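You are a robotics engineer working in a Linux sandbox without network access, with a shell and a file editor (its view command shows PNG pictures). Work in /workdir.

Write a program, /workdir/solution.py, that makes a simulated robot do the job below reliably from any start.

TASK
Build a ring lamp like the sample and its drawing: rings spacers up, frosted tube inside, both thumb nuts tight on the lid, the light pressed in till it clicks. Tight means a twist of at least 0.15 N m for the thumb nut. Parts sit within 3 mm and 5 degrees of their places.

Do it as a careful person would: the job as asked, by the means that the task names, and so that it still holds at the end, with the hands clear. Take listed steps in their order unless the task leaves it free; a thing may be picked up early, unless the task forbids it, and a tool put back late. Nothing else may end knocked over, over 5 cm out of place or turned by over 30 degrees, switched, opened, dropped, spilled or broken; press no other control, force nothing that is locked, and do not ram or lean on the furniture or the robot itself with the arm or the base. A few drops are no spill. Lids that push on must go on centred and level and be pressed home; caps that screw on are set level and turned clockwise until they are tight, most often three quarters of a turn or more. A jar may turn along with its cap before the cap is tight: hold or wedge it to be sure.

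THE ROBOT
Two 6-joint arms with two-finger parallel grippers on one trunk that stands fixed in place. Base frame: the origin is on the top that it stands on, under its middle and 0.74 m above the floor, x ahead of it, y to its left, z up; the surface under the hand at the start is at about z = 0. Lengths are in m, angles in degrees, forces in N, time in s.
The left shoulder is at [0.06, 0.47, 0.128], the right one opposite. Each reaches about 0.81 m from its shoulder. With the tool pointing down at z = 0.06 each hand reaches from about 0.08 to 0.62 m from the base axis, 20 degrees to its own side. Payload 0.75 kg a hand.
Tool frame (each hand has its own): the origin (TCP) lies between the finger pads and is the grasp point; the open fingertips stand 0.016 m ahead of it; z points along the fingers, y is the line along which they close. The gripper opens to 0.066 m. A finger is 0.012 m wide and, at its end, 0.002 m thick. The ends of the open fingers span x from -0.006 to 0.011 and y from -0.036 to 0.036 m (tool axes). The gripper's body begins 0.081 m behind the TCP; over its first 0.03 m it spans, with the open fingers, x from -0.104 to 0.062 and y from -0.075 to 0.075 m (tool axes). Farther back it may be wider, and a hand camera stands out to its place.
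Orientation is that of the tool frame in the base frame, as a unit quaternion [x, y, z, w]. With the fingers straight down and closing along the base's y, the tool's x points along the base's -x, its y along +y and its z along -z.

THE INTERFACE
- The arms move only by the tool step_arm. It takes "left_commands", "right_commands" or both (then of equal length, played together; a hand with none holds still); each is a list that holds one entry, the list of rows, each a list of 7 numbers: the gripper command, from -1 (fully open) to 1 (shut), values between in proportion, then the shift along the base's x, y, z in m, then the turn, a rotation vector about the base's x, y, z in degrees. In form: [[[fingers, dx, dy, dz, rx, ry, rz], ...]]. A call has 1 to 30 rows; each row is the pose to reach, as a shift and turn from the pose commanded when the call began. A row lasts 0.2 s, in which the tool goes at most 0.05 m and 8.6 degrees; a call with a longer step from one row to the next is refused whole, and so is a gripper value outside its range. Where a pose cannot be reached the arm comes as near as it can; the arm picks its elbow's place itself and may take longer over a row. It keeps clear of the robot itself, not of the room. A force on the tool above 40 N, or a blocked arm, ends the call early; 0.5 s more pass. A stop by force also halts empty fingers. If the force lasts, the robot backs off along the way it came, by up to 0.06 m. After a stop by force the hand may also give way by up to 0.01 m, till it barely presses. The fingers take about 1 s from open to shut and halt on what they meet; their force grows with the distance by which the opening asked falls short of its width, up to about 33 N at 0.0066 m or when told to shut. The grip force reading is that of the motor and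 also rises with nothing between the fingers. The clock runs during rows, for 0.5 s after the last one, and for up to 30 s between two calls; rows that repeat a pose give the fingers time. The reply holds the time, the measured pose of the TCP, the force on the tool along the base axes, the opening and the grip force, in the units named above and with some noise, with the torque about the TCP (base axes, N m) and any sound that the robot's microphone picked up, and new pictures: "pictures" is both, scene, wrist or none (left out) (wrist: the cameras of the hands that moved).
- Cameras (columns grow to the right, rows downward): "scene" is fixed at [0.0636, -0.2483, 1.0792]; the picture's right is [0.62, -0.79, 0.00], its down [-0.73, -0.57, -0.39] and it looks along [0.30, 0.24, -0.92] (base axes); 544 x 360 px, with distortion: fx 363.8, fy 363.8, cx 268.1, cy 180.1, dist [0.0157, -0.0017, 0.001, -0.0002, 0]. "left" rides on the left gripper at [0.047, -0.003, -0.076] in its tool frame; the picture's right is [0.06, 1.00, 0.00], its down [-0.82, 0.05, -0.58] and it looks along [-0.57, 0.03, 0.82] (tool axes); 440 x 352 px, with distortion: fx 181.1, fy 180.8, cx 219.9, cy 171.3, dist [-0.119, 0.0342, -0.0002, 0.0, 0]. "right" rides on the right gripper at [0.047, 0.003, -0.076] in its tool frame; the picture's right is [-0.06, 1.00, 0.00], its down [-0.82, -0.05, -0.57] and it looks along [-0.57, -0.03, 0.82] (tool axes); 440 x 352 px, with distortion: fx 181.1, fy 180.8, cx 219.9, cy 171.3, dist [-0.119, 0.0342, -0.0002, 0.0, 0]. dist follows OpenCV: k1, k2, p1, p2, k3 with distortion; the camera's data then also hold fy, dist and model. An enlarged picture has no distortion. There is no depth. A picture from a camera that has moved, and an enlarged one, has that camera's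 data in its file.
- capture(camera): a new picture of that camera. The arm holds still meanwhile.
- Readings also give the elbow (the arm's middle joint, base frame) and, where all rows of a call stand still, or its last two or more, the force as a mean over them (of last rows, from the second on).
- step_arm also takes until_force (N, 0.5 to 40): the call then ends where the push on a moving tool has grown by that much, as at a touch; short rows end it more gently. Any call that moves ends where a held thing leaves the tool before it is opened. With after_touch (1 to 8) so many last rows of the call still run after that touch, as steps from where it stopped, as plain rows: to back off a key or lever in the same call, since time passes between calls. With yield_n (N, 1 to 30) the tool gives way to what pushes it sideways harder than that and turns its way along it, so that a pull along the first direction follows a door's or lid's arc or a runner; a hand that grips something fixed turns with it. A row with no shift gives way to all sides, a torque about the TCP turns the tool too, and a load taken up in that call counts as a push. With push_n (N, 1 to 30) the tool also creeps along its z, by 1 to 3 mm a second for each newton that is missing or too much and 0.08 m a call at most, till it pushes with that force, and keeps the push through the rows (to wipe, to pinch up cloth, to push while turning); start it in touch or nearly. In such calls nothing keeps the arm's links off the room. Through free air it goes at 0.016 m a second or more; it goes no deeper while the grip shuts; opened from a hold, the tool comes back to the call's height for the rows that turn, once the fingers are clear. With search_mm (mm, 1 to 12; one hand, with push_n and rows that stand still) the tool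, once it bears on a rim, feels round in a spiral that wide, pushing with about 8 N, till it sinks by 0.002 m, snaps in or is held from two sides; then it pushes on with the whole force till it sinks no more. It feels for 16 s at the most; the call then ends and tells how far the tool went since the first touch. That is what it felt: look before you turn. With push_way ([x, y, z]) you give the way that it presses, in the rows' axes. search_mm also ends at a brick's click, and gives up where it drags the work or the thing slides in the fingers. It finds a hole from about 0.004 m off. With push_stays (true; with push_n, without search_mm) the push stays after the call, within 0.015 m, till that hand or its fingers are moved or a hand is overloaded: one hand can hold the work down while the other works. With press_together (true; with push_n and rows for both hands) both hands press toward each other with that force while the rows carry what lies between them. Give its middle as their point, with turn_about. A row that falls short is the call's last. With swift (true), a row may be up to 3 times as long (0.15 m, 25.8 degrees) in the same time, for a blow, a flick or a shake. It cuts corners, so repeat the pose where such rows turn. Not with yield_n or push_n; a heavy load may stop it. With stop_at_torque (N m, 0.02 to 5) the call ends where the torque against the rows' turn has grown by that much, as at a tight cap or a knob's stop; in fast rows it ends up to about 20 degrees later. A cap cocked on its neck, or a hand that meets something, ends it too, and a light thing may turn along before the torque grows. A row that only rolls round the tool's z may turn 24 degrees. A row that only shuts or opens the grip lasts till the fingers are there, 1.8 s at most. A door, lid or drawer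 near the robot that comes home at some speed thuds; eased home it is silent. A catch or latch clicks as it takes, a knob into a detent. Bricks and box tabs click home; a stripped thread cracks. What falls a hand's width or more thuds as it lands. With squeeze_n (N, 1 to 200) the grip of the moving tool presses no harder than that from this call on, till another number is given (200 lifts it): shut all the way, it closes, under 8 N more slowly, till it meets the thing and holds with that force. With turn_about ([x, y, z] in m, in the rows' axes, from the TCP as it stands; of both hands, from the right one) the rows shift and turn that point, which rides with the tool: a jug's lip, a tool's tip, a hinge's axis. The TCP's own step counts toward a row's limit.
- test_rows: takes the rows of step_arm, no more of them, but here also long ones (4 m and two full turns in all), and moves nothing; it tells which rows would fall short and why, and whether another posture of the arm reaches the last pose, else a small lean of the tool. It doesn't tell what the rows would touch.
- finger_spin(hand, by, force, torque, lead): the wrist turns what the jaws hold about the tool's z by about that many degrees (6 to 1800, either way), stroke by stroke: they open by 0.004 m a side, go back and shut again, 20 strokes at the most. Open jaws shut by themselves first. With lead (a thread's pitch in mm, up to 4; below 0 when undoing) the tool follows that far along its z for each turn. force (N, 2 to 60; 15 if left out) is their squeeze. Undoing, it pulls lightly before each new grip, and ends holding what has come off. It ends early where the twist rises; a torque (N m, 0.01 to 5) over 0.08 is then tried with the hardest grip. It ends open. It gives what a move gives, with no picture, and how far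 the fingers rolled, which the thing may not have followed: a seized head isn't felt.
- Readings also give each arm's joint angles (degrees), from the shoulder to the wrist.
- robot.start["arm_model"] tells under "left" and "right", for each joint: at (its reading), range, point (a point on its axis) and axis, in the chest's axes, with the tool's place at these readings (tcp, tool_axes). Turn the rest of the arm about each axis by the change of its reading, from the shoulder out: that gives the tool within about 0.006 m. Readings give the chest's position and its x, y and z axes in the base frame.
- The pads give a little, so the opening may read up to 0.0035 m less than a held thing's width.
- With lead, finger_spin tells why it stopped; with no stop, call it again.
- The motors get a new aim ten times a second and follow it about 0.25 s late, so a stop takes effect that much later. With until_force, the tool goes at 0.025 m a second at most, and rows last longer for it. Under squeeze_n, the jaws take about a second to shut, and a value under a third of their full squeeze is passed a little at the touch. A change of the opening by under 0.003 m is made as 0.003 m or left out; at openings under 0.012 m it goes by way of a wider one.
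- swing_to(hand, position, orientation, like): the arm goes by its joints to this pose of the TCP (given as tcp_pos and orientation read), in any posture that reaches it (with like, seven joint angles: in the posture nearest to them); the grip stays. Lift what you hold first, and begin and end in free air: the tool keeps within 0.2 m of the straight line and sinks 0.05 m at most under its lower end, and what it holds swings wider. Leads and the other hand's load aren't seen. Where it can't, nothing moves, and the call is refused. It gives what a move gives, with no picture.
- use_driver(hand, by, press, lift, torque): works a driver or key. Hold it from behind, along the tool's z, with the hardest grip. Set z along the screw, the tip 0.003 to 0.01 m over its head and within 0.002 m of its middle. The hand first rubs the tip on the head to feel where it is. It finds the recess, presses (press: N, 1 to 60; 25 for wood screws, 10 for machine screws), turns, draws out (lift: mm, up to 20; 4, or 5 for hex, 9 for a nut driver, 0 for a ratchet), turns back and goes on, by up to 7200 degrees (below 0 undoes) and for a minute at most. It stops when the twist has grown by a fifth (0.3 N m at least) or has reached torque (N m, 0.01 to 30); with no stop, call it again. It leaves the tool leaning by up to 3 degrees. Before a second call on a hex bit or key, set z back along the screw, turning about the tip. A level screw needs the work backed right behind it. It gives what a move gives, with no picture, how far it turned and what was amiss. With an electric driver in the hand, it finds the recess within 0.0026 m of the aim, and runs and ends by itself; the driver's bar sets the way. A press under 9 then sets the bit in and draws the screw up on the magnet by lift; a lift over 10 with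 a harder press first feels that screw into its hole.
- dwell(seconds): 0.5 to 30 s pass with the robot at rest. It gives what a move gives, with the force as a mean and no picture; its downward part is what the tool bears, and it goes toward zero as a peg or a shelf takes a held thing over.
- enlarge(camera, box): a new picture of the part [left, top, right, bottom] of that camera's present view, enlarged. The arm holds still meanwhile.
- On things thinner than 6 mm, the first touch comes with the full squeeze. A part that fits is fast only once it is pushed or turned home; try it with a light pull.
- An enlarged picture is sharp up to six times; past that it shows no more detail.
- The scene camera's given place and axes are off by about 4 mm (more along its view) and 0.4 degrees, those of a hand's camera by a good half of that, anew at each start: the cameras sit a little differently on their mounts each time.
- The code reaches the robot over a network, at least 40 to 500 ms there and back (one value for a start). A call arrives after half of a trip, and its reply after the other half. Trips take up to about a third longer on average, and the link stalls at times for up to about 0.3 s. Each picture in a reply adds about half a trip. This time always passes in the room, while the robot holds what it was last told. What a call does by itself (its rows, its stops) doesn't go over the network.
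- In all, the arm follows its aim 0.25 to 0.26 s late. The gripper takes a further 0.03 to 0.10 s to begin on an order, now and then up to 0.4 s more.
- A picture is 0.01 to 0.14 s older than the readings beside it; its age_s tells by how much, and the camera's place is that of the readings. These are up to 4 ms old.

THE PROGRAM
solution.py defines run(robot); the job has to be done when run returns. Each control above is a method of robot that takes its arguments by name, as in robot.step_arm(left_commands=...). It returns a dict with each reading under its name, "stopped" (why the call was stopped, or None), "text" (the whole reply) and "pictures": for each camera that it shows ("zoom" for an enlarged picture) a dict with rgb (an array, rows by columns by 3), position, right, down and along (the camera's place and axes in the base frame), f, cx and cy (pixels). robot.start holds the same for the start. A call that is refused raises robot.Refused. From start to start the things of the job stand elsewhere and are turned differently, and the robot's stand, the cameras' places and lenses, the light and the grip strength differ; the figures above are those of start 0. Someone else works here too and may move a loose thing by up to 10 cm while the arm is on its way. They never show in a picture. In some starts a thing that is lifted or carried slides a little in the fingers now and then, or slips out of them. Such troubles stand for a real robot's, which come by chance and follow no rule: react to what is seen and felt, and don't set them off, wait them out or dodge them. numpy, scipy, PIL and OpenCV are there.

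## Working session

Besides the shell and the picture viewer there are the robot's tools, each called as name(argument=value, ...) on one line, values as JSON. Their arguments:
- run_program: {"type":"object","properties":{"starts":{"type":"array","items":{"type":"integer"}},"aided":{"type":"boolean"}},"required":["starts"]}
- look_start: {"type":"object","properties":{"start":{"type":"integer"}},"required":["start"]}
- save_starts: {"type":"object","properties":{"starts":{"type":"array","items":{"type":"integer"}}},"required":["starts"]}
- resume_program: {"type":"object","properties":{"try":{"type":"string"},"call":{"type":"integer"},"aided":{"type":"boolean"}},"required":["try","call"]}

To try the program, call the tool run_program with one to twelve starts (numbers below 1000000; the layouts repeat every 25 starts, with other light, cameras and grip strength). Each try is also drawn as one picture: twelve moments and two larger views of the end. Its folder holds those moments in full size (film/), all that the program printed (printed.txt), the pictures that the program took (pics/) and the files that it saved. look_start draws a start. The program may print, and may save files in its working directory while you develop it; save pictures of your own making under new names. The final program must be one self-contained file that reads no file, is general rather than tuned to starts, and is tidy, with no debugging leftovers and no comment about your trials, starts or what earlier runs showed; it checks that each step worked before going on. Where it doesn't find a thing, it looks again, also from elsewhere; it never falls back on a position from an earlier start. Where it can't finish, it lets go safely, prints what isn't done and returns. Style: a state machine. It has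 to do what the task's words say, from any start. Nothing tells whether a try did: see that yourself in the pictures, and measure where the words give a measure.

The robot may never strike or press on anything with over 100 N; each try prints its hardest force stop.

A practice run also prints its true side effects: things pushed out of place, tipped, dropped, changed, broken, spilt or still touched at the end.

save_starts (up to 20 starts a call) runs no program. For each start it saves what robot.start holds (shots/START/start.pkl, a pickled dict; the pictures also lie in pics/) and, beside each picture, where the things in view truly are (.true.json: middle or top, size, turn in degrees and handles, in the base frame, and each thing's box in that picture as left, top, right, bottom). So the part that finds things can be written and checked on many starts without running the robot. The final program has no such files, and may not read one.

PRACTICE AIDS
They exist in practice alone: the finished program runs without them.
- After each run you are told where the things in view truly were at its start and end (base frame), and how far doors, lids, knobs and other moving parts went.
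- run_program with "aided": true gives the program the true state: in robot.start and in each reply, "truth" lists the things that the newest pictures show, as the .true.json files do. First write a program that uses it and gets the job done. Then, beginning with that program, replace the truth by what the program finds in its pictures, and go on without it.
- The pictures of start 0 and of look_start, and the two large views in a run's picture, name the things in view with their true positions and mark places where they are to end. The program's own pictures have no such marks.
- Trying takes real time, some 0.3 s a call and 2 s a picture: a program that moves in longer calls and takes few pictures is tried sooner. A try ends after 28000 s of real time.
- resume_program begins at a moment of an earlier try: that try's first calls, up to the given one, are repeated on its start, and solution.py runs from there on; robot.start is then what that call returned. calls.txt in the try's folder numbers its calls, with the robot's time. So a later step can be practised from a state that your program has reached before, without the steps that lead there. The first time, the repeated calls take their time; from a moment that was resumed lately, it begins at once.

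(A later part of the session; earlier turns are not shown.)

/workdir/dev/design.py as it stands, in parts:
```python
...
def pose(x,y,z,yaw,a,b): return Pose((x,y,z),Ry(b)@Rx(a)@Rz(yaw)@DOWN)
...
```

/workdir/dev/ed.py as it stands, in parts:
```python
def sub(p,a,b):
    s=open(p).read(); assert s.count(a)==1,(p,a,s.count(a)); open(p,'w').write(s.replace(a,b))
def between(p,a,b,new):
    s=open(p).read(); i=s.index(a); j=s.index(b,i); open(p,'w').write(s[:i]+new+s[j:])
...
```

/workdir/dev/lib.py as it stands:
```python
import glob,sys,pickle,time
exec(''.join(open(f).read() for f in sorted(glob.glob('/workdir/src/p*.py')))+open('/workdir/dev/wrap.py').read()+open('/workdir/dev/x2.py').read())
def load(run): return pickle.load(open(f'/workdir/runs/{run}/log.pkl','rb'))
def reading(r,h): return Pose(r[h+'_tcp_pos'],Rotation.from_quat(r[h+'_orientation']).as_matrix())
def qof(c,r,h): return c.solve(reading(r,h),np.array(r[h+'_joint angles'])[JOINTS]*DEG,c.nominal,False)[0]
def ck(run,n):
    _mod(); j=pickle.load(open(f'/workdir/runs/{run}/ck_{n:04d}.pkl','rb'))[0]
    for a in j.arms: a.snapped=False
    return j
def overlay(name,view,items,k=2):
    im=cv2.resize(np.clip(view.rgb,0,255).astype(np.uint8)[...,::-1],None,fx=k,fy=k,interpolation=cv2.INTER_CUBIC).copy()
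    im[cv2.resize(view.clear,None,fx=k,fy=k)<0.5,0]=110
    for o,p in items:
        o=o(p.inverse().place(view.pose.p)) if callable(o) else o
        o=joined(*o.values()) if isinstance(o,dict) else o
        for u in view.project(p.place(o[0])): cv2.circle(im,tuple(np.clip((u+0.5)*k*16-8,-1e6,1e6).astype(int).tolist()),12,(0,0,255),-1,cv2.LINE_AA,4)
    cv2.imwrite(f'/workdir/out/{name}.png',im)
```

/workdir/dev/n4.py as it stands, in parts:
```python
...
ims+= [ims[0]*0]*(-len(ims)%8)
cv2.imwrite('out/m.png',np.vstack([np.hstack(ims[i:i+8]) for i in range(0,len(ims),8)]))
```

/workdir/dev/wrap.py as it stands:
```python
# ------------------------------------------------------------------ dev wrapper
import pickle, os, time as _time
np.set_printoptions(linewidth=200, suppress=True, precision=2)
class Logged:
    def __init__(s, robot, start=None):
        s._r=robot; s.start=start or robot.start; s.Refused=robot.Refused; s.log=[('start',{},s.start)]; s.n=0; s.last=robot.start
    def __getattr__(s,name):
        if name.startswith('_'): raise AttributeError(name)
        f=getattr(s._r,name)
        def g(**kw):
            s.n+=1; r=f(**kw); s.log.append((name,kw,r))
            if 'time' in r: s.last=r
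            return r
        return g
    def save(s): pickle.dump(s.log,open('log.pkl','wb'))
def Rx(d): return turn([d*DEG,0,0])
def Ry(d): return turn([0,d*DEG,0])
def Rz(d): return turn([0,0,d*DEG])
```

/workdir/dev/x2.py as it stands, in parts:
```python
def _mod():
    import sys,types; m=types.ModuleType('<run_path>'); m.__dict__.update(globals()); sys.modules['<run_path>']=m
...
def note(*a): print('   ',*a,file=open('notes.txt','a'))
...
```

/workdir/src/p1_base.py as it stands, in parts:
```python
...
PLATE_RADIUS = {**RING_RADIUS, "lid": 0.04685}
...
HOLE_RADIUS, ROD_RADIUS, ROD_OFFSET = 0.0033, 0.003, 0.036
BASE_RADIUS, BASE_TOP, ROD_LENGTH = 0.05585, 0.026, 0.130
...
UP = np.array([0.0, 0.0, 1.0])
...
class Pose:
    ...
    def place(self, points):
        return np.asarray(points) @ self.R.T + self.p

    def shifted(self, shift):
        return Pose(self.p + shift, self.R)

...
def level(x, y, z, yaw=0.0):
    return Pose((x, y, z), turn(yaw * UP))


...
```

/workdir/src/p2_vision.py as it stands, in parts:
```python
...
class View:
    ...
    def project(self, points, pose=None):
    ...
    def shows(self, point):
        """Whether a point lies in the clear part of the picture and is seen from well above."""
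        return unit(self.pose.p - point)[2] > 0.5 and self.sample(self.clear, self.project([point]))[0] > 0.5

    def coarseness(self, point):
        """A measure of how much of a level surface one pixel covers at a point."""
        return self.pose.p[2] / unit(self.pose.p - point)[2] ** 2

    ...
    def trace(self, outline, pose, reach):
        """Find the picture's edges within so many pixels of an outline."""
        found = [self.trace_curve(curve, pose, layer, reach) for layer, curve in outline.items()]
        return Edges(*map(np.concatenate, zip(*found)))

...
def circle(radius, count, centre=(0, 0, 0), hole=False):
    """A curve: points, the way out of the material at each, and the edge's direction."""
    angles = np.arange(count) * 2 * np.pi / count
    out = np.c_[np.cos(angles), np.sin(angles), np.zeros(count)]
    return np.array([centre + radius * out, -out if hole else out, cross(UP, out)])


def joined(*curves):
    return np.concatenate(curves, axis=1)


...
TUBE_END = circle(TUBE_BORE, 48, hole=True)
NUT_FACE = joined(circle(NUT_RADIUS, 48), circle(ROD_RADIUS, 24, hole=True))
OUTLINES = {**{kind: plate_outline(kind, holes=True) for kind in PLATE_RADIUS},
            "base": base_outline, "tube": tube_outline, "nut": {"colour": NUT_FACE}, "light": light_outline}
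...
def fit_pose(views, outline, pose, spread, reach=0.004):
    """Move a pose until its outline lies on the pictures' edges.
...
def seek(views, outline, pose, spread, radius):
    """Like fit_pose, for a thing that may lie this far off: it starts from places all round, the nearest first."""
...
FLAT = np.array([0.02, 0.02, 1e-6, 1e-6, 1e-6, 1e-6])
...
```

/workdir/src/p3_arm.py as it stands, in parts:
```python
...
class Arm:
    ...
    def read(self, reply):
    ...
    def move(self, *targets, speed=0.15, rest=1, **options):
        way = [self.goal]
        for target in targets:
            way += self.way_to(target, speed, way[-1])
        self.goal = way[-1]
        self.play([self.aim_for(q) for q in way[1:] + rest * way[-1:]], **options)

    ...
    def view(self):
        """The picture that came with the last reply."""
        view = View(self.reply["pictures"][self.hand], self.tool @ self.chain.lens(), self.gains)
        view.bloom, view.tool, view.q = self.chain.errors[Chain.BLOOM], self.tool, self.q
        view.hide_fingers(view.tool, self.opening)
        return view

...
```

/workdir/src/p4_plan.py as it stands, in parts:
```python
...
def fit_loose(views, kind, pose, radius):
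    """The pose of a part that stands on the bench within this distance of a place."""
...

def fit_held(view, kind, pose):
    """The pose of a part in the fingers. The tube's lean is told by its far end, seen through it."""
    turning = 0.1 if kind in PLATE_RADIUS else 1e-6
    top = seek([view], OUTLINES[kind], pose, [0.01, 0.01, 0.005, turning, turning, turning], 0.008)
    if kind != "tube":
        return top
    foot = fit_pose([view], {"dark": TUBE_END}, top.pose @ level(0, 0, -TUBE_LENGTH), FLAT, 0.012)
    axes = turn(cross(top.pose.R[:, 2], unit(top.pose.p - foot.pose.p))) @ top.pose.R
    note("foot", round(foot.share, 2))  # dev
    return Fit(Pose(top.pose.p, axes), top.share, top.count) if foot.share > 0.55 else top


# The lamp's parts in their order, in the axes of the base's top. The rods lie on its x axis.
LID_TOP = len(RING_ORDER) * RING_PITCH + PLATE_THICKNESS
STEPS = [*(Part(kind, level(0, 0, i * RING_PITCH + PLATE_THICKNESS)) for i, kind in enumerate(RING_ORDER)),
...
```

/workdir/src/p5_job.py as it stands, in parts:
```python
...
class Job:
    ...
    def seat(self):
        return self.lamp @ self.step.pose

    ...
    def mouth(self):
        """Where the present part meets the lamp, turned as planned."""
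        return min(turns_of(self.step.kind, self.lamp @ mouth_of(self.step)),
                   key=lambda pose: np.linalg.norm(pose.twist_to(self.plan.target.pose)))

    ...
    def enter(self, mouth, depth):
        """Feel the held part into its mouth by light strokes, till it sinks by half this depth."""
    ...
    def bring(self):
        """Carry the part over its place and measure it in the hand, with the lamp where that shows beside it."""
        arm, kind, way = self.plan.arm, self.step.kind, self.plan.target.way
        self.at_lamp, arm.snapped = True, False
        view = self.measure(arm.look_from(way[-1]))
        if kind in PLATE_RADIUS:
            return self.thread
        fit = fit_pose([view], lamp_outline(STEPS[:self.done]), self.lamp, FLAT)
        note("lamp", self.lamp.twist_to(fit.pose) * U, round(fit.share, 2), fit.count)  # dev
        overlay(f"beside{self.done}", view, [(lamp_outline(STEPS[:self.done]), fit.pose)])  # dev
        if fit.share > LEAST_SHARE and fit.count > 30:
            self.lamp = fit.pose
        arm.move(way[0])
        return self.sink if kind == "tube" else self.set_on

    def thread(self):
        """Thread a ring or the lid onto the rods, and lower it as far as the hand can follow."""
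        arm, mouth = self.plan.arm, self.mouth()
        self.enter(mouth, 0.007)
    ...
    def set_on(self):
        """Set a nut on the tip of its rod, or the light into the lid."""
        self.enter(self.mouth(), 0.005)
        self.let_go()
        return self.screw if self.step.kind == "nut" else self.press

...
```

```bash
cd /workdir; cat > dev/n6.py <<'EOF'
import sys; A=sys.argv[1:]; sys.argv=['x']; __name__='<run_path>'; exec(open('/workdir/dev/lib.py').read())
import copy
_mod(); D=[d for d in pickle.load(open('out/held_nuts.pkl','rb')) if d[2]=='nut']
res={}
for run,k,kind,v,prior,true,tilt in D:
    u=copy.copy(v); u.clear=np.ones_like(v.clear)
    for slide in (0,0.003,0.006):
        p=prior.shifted(slide*UP)
        for name,w,o,s in [('old .5',v,OUTLINES['nut'],[.01,.01,.0005]),('old .8',v,OUTLINES['nut'],[.01,.01,.0008]),('un .3',u,OUTLINES['nut'],[.01,.01,.0003]),('un .5',u,OUTLINES['nut'],[.01,.01,.0005])]:
            f=seek([w],o,p,s+[1e-6]*3,0.008)
            res.setdefault((name,slide),[]).append(((f.pose.p-true)[2]*1e3,f.share,*(f.pose.p-prior.p)[:2]*1e3))
for k in sorted(res):
    e=np.array(res[k]); print(k,'z mean %.2f sd %.2f'%(e[:,0].mean(),e[:,0].std()),np.sort(e[:,0])[[0,1,2,-3,-2,-1]],'share',np.sort(e[:,1])[[0,1,2,20]],'xy',np.sort(np.hypot(e[:,2],e[:,3]))[[30,-3,-2,-1]])
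EOF
python dev/n6.py
```

```text
('old .5', 0) z mean -0.03 sd 0.42 [-0.98 -0.91 -0.79  0.58  0.62  0.92] share [0.55 0.61 0.62 0.77] xy [0.25 0.66 0.71 0.73]
('old .5', 0.003) z mean 2.68 sd 0.51 [1.26 1.62 1.69 3.52 3.61 3.63] share [0.38 0.38 0.38 0.57] xy [0.96 2.05 2.06 2.3 ]
('old .5', 0.006) z mean 5.92 sd 0.47 [4.73 4.98 5.06 6.67 6.68 6.72] share [0.3  0.3  0.31 0.42] xy [2.48 4.24 4.61 4.88]
('old .8', 0) z mean -0.03 sd 0.41 [-0.97 -0.88 -0.66  0.62  0.68  1.07] share [0.59 0.61 0.65 0.76] xy [0.22 0.63 0.67 0.71]
('old .8', 0.003) z mean 2.18 sd 0.59 [0.87 0.95 0.97 3.3  3.38 3.46] share [0.33 0.38 0.46 0.63] xy [0.74 1.76 2.   2.19]
('old .8', 0.006) z mean 5.87 sd 0.48 [4.42 4.68 4.92 6.66 6.75 6.8 ] share [0.28 0.3  0.3  0.42] xy [2.53 4.57 4.79 6.83]
('un .3', 0) z mean -0.03 sd 0.43 [-0.95 -0.91 -0.84  0.66  0.71  0.74] share [0.51 0.58 0.64 0.75] xy [0.23 0.55 0.65 0.71]
('un .3', 0.003) z mean 2.76 sd 0.50 [1.48 1.72 1.8  3.51 3.57 3.71] share [0.36 0.38 0.38 0.47] xy [1.03 2.13 2.13 2.29]
('un .3', 0.006) z mean 5.91 sd 0.48 [4.7  4.89 5.02 6.67 6.76 6.77] share [0.29 0.29 0.31 0.32] xy [2.84 4.88 4.91 4.92]
('un .5', 0) z mean -0.01 sd 0.40 [-0.85 -0.77 -0.67  0.71  0.76  0.8 ] share [0.53 0.58 0.62 0.76] xy [0.22 0.57 0.59 0.68]
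('un .5', 0.003) z mean 2.39 sd 0.55 [1.04 1.24 1.29 3.24 3.29 3.66] share [0.38 0.38 0.38 0.54] xy [0.82 1.84 2.07 2.32]
('un .5', 0.006) z mean 5.84 sd 0.48 [4.57 4.73 4.85 6.61 6.61 6.79] share [0.28 0.28 0.29 0.33] xy [2.78 4.88 4.93 6.07]
```

```bash
cd /workdir; cat > dev/n6.py <<'EOF'
import sys; A=sys.argv[1:]; sys.argv=['x']; __name__='<run_path>'; exec(open('/workdir/dev/lib.py').read())
_mod(); D=[d for d in pickle.load(open('out/held_nuts.pkl','rb')) if d[2]=='nut']
for slide in (0,0.002,0.003,0.006):
    d=[]
    for run,k,kind,v,prior,true,tilt in D:
        p=prior.shifted(slide*UP)
        a,b=[seek([v],OUTLINES['nut'],p,[.01,.01,s]+[1e-6]*3,0.008) for s in (0.0005,0.005)]
        d.append(round(b.share-a.share,2))
    print(slide,np.sort(d))
EOF
python dev/n6.py
```

```text
0 [-0.11 -0.07 -0.07 -0.07 -0.07 -0.06 -0.06 -0.06 -0.06 -0.05 -0.04 -0.04 -0.04 -0.04 -0.04 -0.04 -0.04 -0.04 -0.04 -0.02 -0.02 -0.02 -0.02 -0.02 -0.02 -0.02  0.    0.    0.    0.    0.    0.    0.
  0.    0.    0.    0.    0.02  0.02  0.02  0.02  0.02  0.02  0.02  0.02  0.02  0.04  0.04  0.04  0.04  0.04  0.04  0.04  0.04  0.04  0.04  0.04  0.05  0.05  0.06  0.07  0.07  0.09  0.09  0.1   0.12]
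0.002 [-0.09 -0.04 -0.04 -0.04 -0.04 -0.02  0.    0.    0.    0.    0.    0.    0.01  0.01  0.02  0.02  0.02  0.02  0.02  0.03  0.04  0.04  0.05  0.05  0.05  0.06  0.06  0.07  0.07  0.07  0.07  0.07  0.07
  0.07  0.08  0.08  0.09  0.09  0.09  0.09  0.09  0.11  0.11  0.12  0.12  0.13  0.13  0.13  0.13  0.13  0.14  0.15  0.15  0.15  0.15  0.17  0.18  0.2   0.2   0.21  0.21  0.22  0.23  0.26  0.29  0.32]
0.003 [-0.02 -0.02 -0.02  0.    0.    0.02  0.03  0.04  0.04  0.05  0.05  0.07  0.07  0.07  0.07  0.09  0.09  0.11  0.11  0.13  0.14  0.14  0.14  0.17  0.17  0.17  0.18  0.18  0.18  0.19  0.2   0.2   0.2
  0.2   0.2   0.2   0.22  0.22  0.22  0.22  0.22  0.23  0.23  0.23  0.24  0.24  0.25  0.26  0.26  0.27  0.28  0.28  0.28  0.29  0.3   0.3   0.3   0.3   0.31  0.31  0.32  0.33  0.34  0.35  0.37  0.39]
0.006 [0.07 0.18 0.19 0.21 0.24 0.26 0.27 0.28 0.29 0.31 0.31 0.32 0.32 0.32 0.32 0.32 0.33 0.33 0.33 0.33 0.33 0.33 0.33 0.34 0.34 0.34 0.35 0.35 0.36 0.36 0.36 0.36 0.36 0.36 0.36 0.37 0.38 0.38 0.38
 0.39 0.39 0.39 0.39 0.39 0.4  0.4  0.4  0.41 0.41 0.41 0.42 0.42 0.42 0.42 0.42 0.42 0.42 0.42 0.43 0.43 0.43 0.46 0.47 0.47 0.48 0.5 ]
```

```bash
cd /workdir; cp -r src dev/src_042; python - <<'EOF'
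exec(open('/workdir/dev/ed.py').read())
between(P,'def fit_held(','    foot = fit_pose(','''def fit_held(view, kind, pose):
    """The pose of a part in the fingers.

    One picture hardly tells a nut's height, so that is kept unless the nut has clearly slid.
    The tube's lean is told by its far end, seen through it.
    """
    turning = 0.1 if kind in PLATE_RADIUS else 1e-6
    top = seek([view], OUTLINES[kind], pose, [0.01, 0.01, 0.005, turning, turning, turning], 0.008)
    if kind == "nut":
        kept = seek([view], OUTLINES[kind], pose, [0.01, 0.01, 0.0005, turning, turning, turning], 0.008)
        return top if top.share > kept.share + 0.14 else kept
    if kind != "tube":
        return top
''')
sub(J,'''            self.lamp = fit.pose
        arm.move(way[0])''','''            self.lamp = fit.pose
        if kind == "nut":
            tip = level(*self.seat.p[:2], BASE_TOP + ROD_LENGTH)
            fit = fit_pose([view], {"colour": ROD_END}, tip, FLAT, 0.003)
            note("tip", (fit.pose.p - tip.p) * 1e3, round(fit.share, 2))  # dev
            self.lamp = self.lamp.shifted((fit.share > 0.6) * (fit.pose.p - tip.p))
        arm.move(way[0])''')
sub(V,'NUT_FACE = ','ROD_END = circle(ROD_RADIUS - 0.001, 24)\nNUT_FACE = ')
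sub(J,'self.enter(self.mouth(), 0.005)','self.enter(self.mouth(), 0.0045)')
EOF
cat dev/ed.py; sed -n '/^def fit_held/,/^# The lamp/p' src/p4_plan.py; ls runs/037_start8 runs/040_start17 | grep -v jpg | head -70; ls runs/037_start8/film runs/034_start5/*.jpg | tail -30
```

```text
def sub(p,a,b):
    s=open(p).read(); assert s.count(a)==1,(p,a,s.count(a)); open(p,'w').write(s.replace(a,b))
def between(p,a,b,new):
    s=open(p).read(); i=s.index(a); j=s.index(b,i); open(p,'w').write(s[:i]+new+s[j:])
B,V,A,P,J=['/workdir/src/'+n+'.py' for n in ('p1_base','p2_vision','p3_arm','p4_plan','p5_job')]
def fit_held(view, kind, pose):
    """The pose of a part in the fingers.

    One picture hardly tells a nut's height, so that is kept unless the nut has clearly slid.
    The tube's lean is told by its far end, seen through it.
    """
    turning = 0.1 if kind in PLATE_RADIUS else 1e-6
    top = seek([view], OUTLINES[kind], pose, [0.01, 0.01, 0.005, turning, turning, turning], 0.008)
    if kind == "nut":
        kept = seek([view], OUTLINES[kind], pose, [0.01, 0.01, 0.0005, turning, turning, turning], 0.008)
        return top if top.share > kept.share + 0.14 else kept
    if kind != "tube":
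        return top
    foot = fit_pose([view], {"dark": TUBE_END}, top.pose @ level(0, 0, -TUBE_LENGTH), FLAT, 0.012)
    axes = turn(cross(top.pose.R[:, 2], unit(top.pose.p - foot.pose.p))) @ top.pose.R
    note("foot", round(foot.share, 2))  # dev
    return Fit(Pose(top.pose.p, axes), top.share, top.count) if foot.share > 0.55 else top


# The lamp's parts in their order, in the axes of the base's top. The rods lie on its x axis.
runs/037_start8:
calls.txt
ck_0042.pkl
ck_0062.pkl
ck_0074.pkl
ck_0081.pkl
ck_0083.pkl
ck_0091.pkl
ck_0101.pkl
ck_0103.pkl
ck_0111.pkl
ck_0118.pkl
ck_0120.pkl
ck_0128.pkl
ck_0135.pkl
ck_0137.pkl
ck_0150.pkl
ck_0157.pkl
ck_0159.pkl
ck_0168.pkl
ck_0175.pkl
ck_0177.pkl
ck_0188.pkl
ck_0235.pkl
ck_0246.pkl
ck_0253.pkl
ck_0255.pkl
ck_0269.pkl
ck_0277.pkl
ck_0279.pkl
ck_0292.pkl
ck_0301.pkl
ck_0354.pkl
ck_0398.pkl
ck_0442.pkl
film
film.png
log.pkl
notes.txt
pics
printed.txt
solution.py

runs/040_start17:
calls.txt
ck_0304.pkl
ck_0337.pkl
ck_0344.pkl
ck_0346.pkl
ck_0392.pkl
ck_0403.pkl
ck_0412.pkl
ck_0430.pkl
ck_0437.pkl
ck_0439.pkl
ck_0485.pkl
ck_0529.pkl
ck_0573.pkl
ck_0617.pkl
film
film.png
log.pkl
notes.txt
pics
printed.txt
solution.py
runs/034_start5/o0433_nut10.jpg
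runs/034_start5/o0443_nut10.jpg
runs/034_start5/o0450_nut10.jpg
runs/034_start5/o0458_nut10.jpg
runs/034_start5/o0468_nut10.jpg
runs/034_start5/o0473_nut10.jpg
runs/034_start5/o0485_lamp11_0.jpg
runs/034_start5/o0485_lamp11_1.jpg
runs/034_start5/o0487_look11.jpg
runs/034_start5/o0498_held11.jpg
runs/034_start5/o0571_lamp11_0.jpg
runs/034_start5/o0571_lamp11_1.jpg
runs/034_start5/o0573_look11.jpg
runs/034_start5/o0609_lamp11_0.jpg
runs/034_start5/o0609_lamp11_1.jpg
runs/034_start5/o0611_look11.jpg

runs/037_start8/film:
00_0s.png
01_57s.png
02_102s.png
03_185s.png
04_267s.png
05_428s.png
06_592s.png
07_874s.png
08_1029s.png
09_1275s.png
10_1499s.png
11_1847s.png
```

View /workdir/runs/037_start8/film.png

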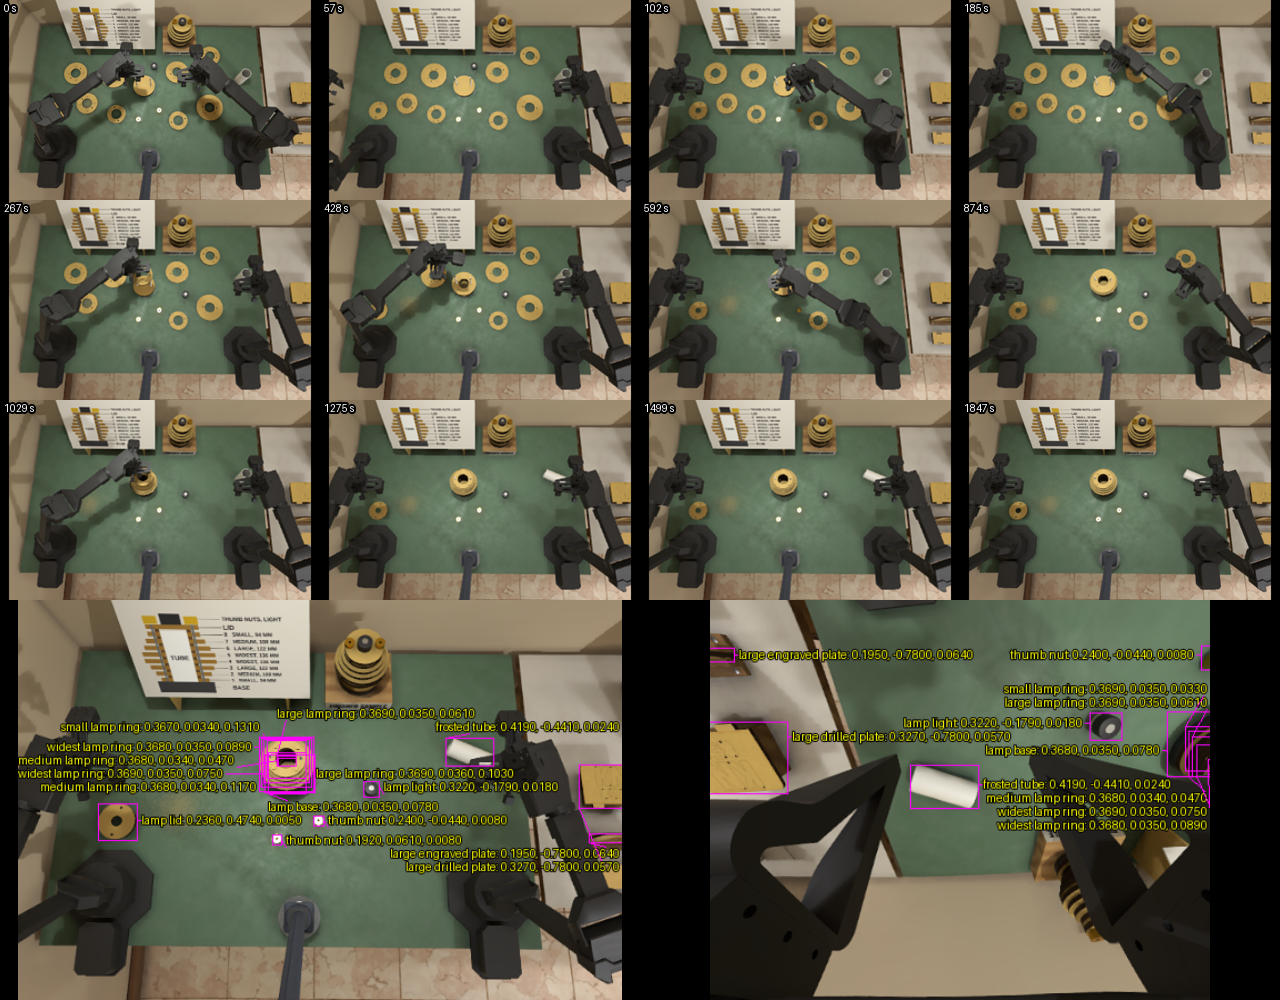

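```bash
cd /workdir; cat > dev/t1.py <<'EOF'
import sys; A=sys.argv[1:]; sys.argv=['x']; __name__='<run_path>'; exec(open('/workdir/dev/lib.py').read())
import os
ims=[]
for run,name in [('037_start8','tube'),('037_start15','tube'),('037_start17','tube'),('037_start23','tube'),('040_start17','nut'),('034_start5','nut')]:
    L=load(run); cks=sorted(int(f[3:7]) for f in os.listdir(f'runs/{run}') if f.startswith('ck_')); j=ck(run,cks[0]); c=[]
    for n in range(len(L)-60,len(L)):
        r=L[n][2]
        for a in j.arms:
            if a.hand in r.get('pictures',{}):
                for t in r.get('truth',[]):
                    if name in t['name'] and t['tilt']>20:
                        a.read(r); v=a.view(); p=np.array(t['centre'])
                        if v.shows(p): c.append((v.coarseness(p),n,v,p,t))
    c.sort(key=lambda x:x[0]); print(run,len(c),c[0][4] if c else None)
    for _,n,v,p,t in c[:4]:
        H=60 if name=='tube' else 20; u=v.project([p])[0]
        im=cv2.resize(cv2.getRectSubPix(np.clip(v.rgb,0,255).astype(np.uint8)[...,::-1].copy(),(2*H,2*H),tuple(u)),(240,240),interpolation=cv2.INTER_CUBIC); cv2.putText(im,f'{run} {n}',(2,12),0,0.45,(255,255,255),1); ims.append(im)
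ims+= [ims[0]*0]*(-len(ims)%6)
cv2.imwrite('out/m.png',np.vstack([np.hstack(ims[i:i+6]) for i in range(0,len(ims),6)]))
EOF
python dev/t1.py
```

```text
037_start8 16 {'name': 'frosted tube', 'centre': [0.419, -0.441, 0.024], 'size': [0.048, 0.048, 0.11], 'yaw': -24.0, 'tilt': 90, 'foot_top_z': [-0.004, 0.052]}
037_start15 19 {'name': 'frosted tube', 'centre': [0.386, -0.417, 0.024], 'size': [0.048, 0.048, 0.11], 'yaw': -28.0, 'tilt': 90, 'foot_top_z': [-0.006, 0.055]}
037_start17 14 {'name': 'frosted tube', 'centre': [0.445, -0.457, 0.024], 'size': [0.048, 0.048, 0.11], 'yaw': -151.0, 'tilt': 90, 'foot_top_z': [-0.01, 0.058]}
037_start23 16 {'name': 'frosted tube', 'centre': [0.354, -0.391, 0.024], 'size': [0.048, 0.048, 0.11], 'yaw': -119.0, 'tilt': 90, 'foot_top_z': [-0.01, 0.059]}
040_start17 18 {'name': 'thumb nut', 'centre': [0.438, 0.206, 0.011], 'size': [0.024, 0.024, 0.016], 'yaw': 75.0, 'tilt': 90, 'foot_top_z': [-0.005, 0.027]}
034_start5 0 None
```

View /workdir/out/m.png

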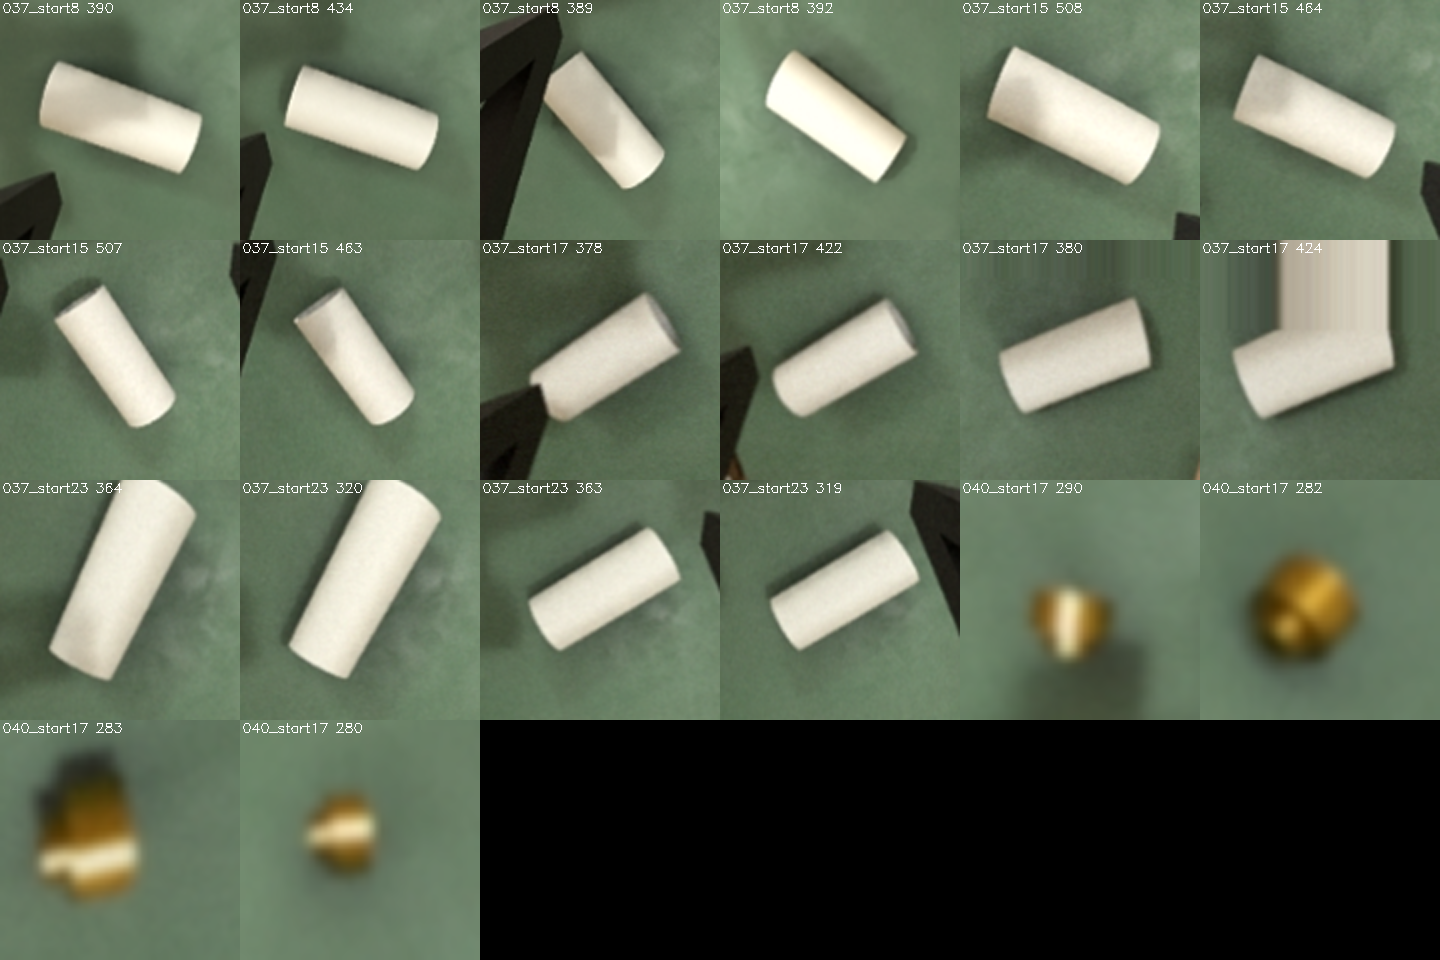

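```bash
cd /workdir; cat > dev/s1.py <<'EOF'
import sys; A=sys.argv[1:]; sys.argv=['x']; __name__='<run_path>'; exec(open('/workdir/dev/lib.py').read())
import os,re
data=[]
for run in sorted(os.listdir('runs')):
    if run[:3] not in ('038','042') or not os.path.exists(f'runs/{run}/log.pkl'): continue
    txt=open(f'runs/{run}/notes.txt').read(); L=load(run)
    for m in re.finditer(r'\[(\d+)\] t=\d+ step (\d+) pick\n(?:    .*\n)*?\[(\d+)\] t=\d+ step \d+ bring',txt):
        n0,n=int(m[1]),int(m[3]); j=ck(run,n); a=j.plan.arm; kind=j.plan.part.kind
        if kind not in PLATE_RADIUS: continue
        pose=j.plan.source.pose
        for k in range(n0+1,n):
            if a.hand in L[k][2].get('pictures',{}):
                a.read(L[k][2]); v=a.view(); pose=fit_loose([v],kind,pose,0.008).pose; v.layers={}; v.rgb=v.rgb.astype(np.float16); v.clear=v.clear.astype(np.uint8)
                data.append((run,k,kind,v,pose))
    del L
_mod(); pickle.dump(data,open('out/rings.pkl','wb')); print(len(data))
ims=[]
for kind in PLATE_RADIUS:
  for hgt in (0.005,):
    acc=0; w=0
    x,y=np.mgrid[-0.07:0.07:0.0004,-0.07:0.07:0.0004]
    for run,k,kd,v,pose in data:
        if kd!=kind: continue
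        px=v.project(pose.place(np.stack([x,y,0*x+hgt],-1))).astype(np.float32)
        g=cv2.remap(v.rgb.astype(np.float32)[...,0],px,None,cv2.INTER_LINEAR); c=cv2.remap(v.clear.astype(np.float32),px,None,cv2.INTER_LINEAR)
        g=np.log(g+10); e=np.hypot(cv2.Sobel(g,-1,1,0),cv2.Sobel(g,-1,0,1)); acc=acc+np.minimum(e,0.6)*c; w=w+c
    ims.append(np.clip(acc/(w+1e-3)*700,0,255).astype(np.uint8))
cv2.imwrite('out/m.png',np.hstack(ims))
EOF
python dev/s1.py
```

```text
286
```

View /workdir/out/m.png

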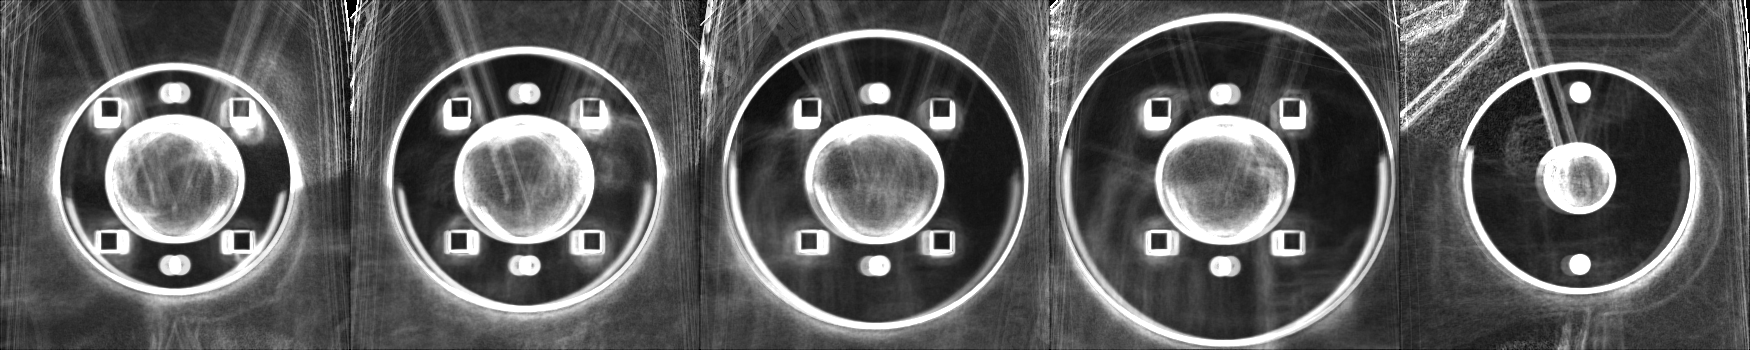

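```bash
cd /workdir; cat > dev/s2.py <<'EOF'
import sys; A=sys.argv[1:]; sys.argv=['x']; __name__='<run_path>'; exec(open('/workdir/dev/lib.py').read())
_mod(); D=pickle.load(open('out/rings.pkl','rb'))
def square(centre):
    c=circle(0.004,4,centre); return joined(*[np.array([c[0]+k*0.001*c[2],c[1],c[2]]) for k in (-2,0,2)])
SP=joined(*[square((x,y,0.005)) for x in (-0.0265,0.0265) for y in (-0.0265,0.0265)])
res={True:[],False:[]}
for run,k,kind,v,pose in D:
    v.rgb=v.rgb.astype(np.float32); v.clear=v.clear.astype(np.float32)
    up=kind!='lid' and not (run=='042_start24' and k>230)
    row=[]
    for layer in ('glow','colour'):
        e=v.trace({layer:SP},pose,1.0); row+=[len(e.points)/max(e.seen.sum(),1)]
    res[up].append((*row,e.seen.sum())); v.layers={}
    if (up and row[0]<0.25) or (not up and row[0]>0.05): print(run,k,kind,up,np.array(row),e.seen.sum())
for up in res:
    r=np.array(res[up]); print(up,len(r)); print(np.percentile(r,[0,1,5,50,95,100],axis=0).T)
EOF
python dev/s2.py
```

```text
038_start10 150 large True [0.19 0.75] 36
038_start10 168 widest True [0.22 0.61] 36
038_start12 143 widest True [0.19 0.67] 36
038_start12 178 medium True [0.22 0.5 ] 36
038_start17 62 small True [0.17 0.53] 36
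038_start17 63 small True [0.11 0.5 ] 36
038_start17 98 large True [0.22 0.72] 36
038_start17 120 widest True [0.22 0.56] 36
038_start17 121 widest True [0.17 0.53] 36
038_start17 142 widest True [0.22 0.69] 36
038_start17 184 medium True [0.17 0.58] 36
038_start17 202 small True [0.19 0.53] 36
038_start8 116 small True [0.22 0.56] 36
038_start8 214 large True [0.22 0.61] 36
038_start8 257 small True [0.22 0.58] 36
042_start18 141 widest True [0.22 0.58] 36
042_start18 142 widest True [0.17 0.64] 36
042_start18 207 small True [0.24 0.59] 46
042_start18 208 small True [0.19 0.36] 36
042_start21 116 widest True [0.19 0.53] 36
042_start22 63 small True [0.22 0.64] 36
042_start24 65 small True [0.19 0.53] 36
042_start24 82 medium True [0.17 0.56] 36
042_start24 142 widest True [0.19 0.47] 36
042_start9 163 large True [0.22 0.58] 36
True 254
[[ 0.11  0.17  0.21  0.36  0.56  0.64]
 [ 0.31  0.42  0.53  0.69  0.83  0.97]
 [36.   36.   36.   36.   44.   48.  ]]
False 32
[[ 0.    0.    0.    0.    0.    0.  ]
 [ 0.    0.    0.    0.    0.03  0.06]
 [36.   36.   36.   36.   36.   36.  ]]
```

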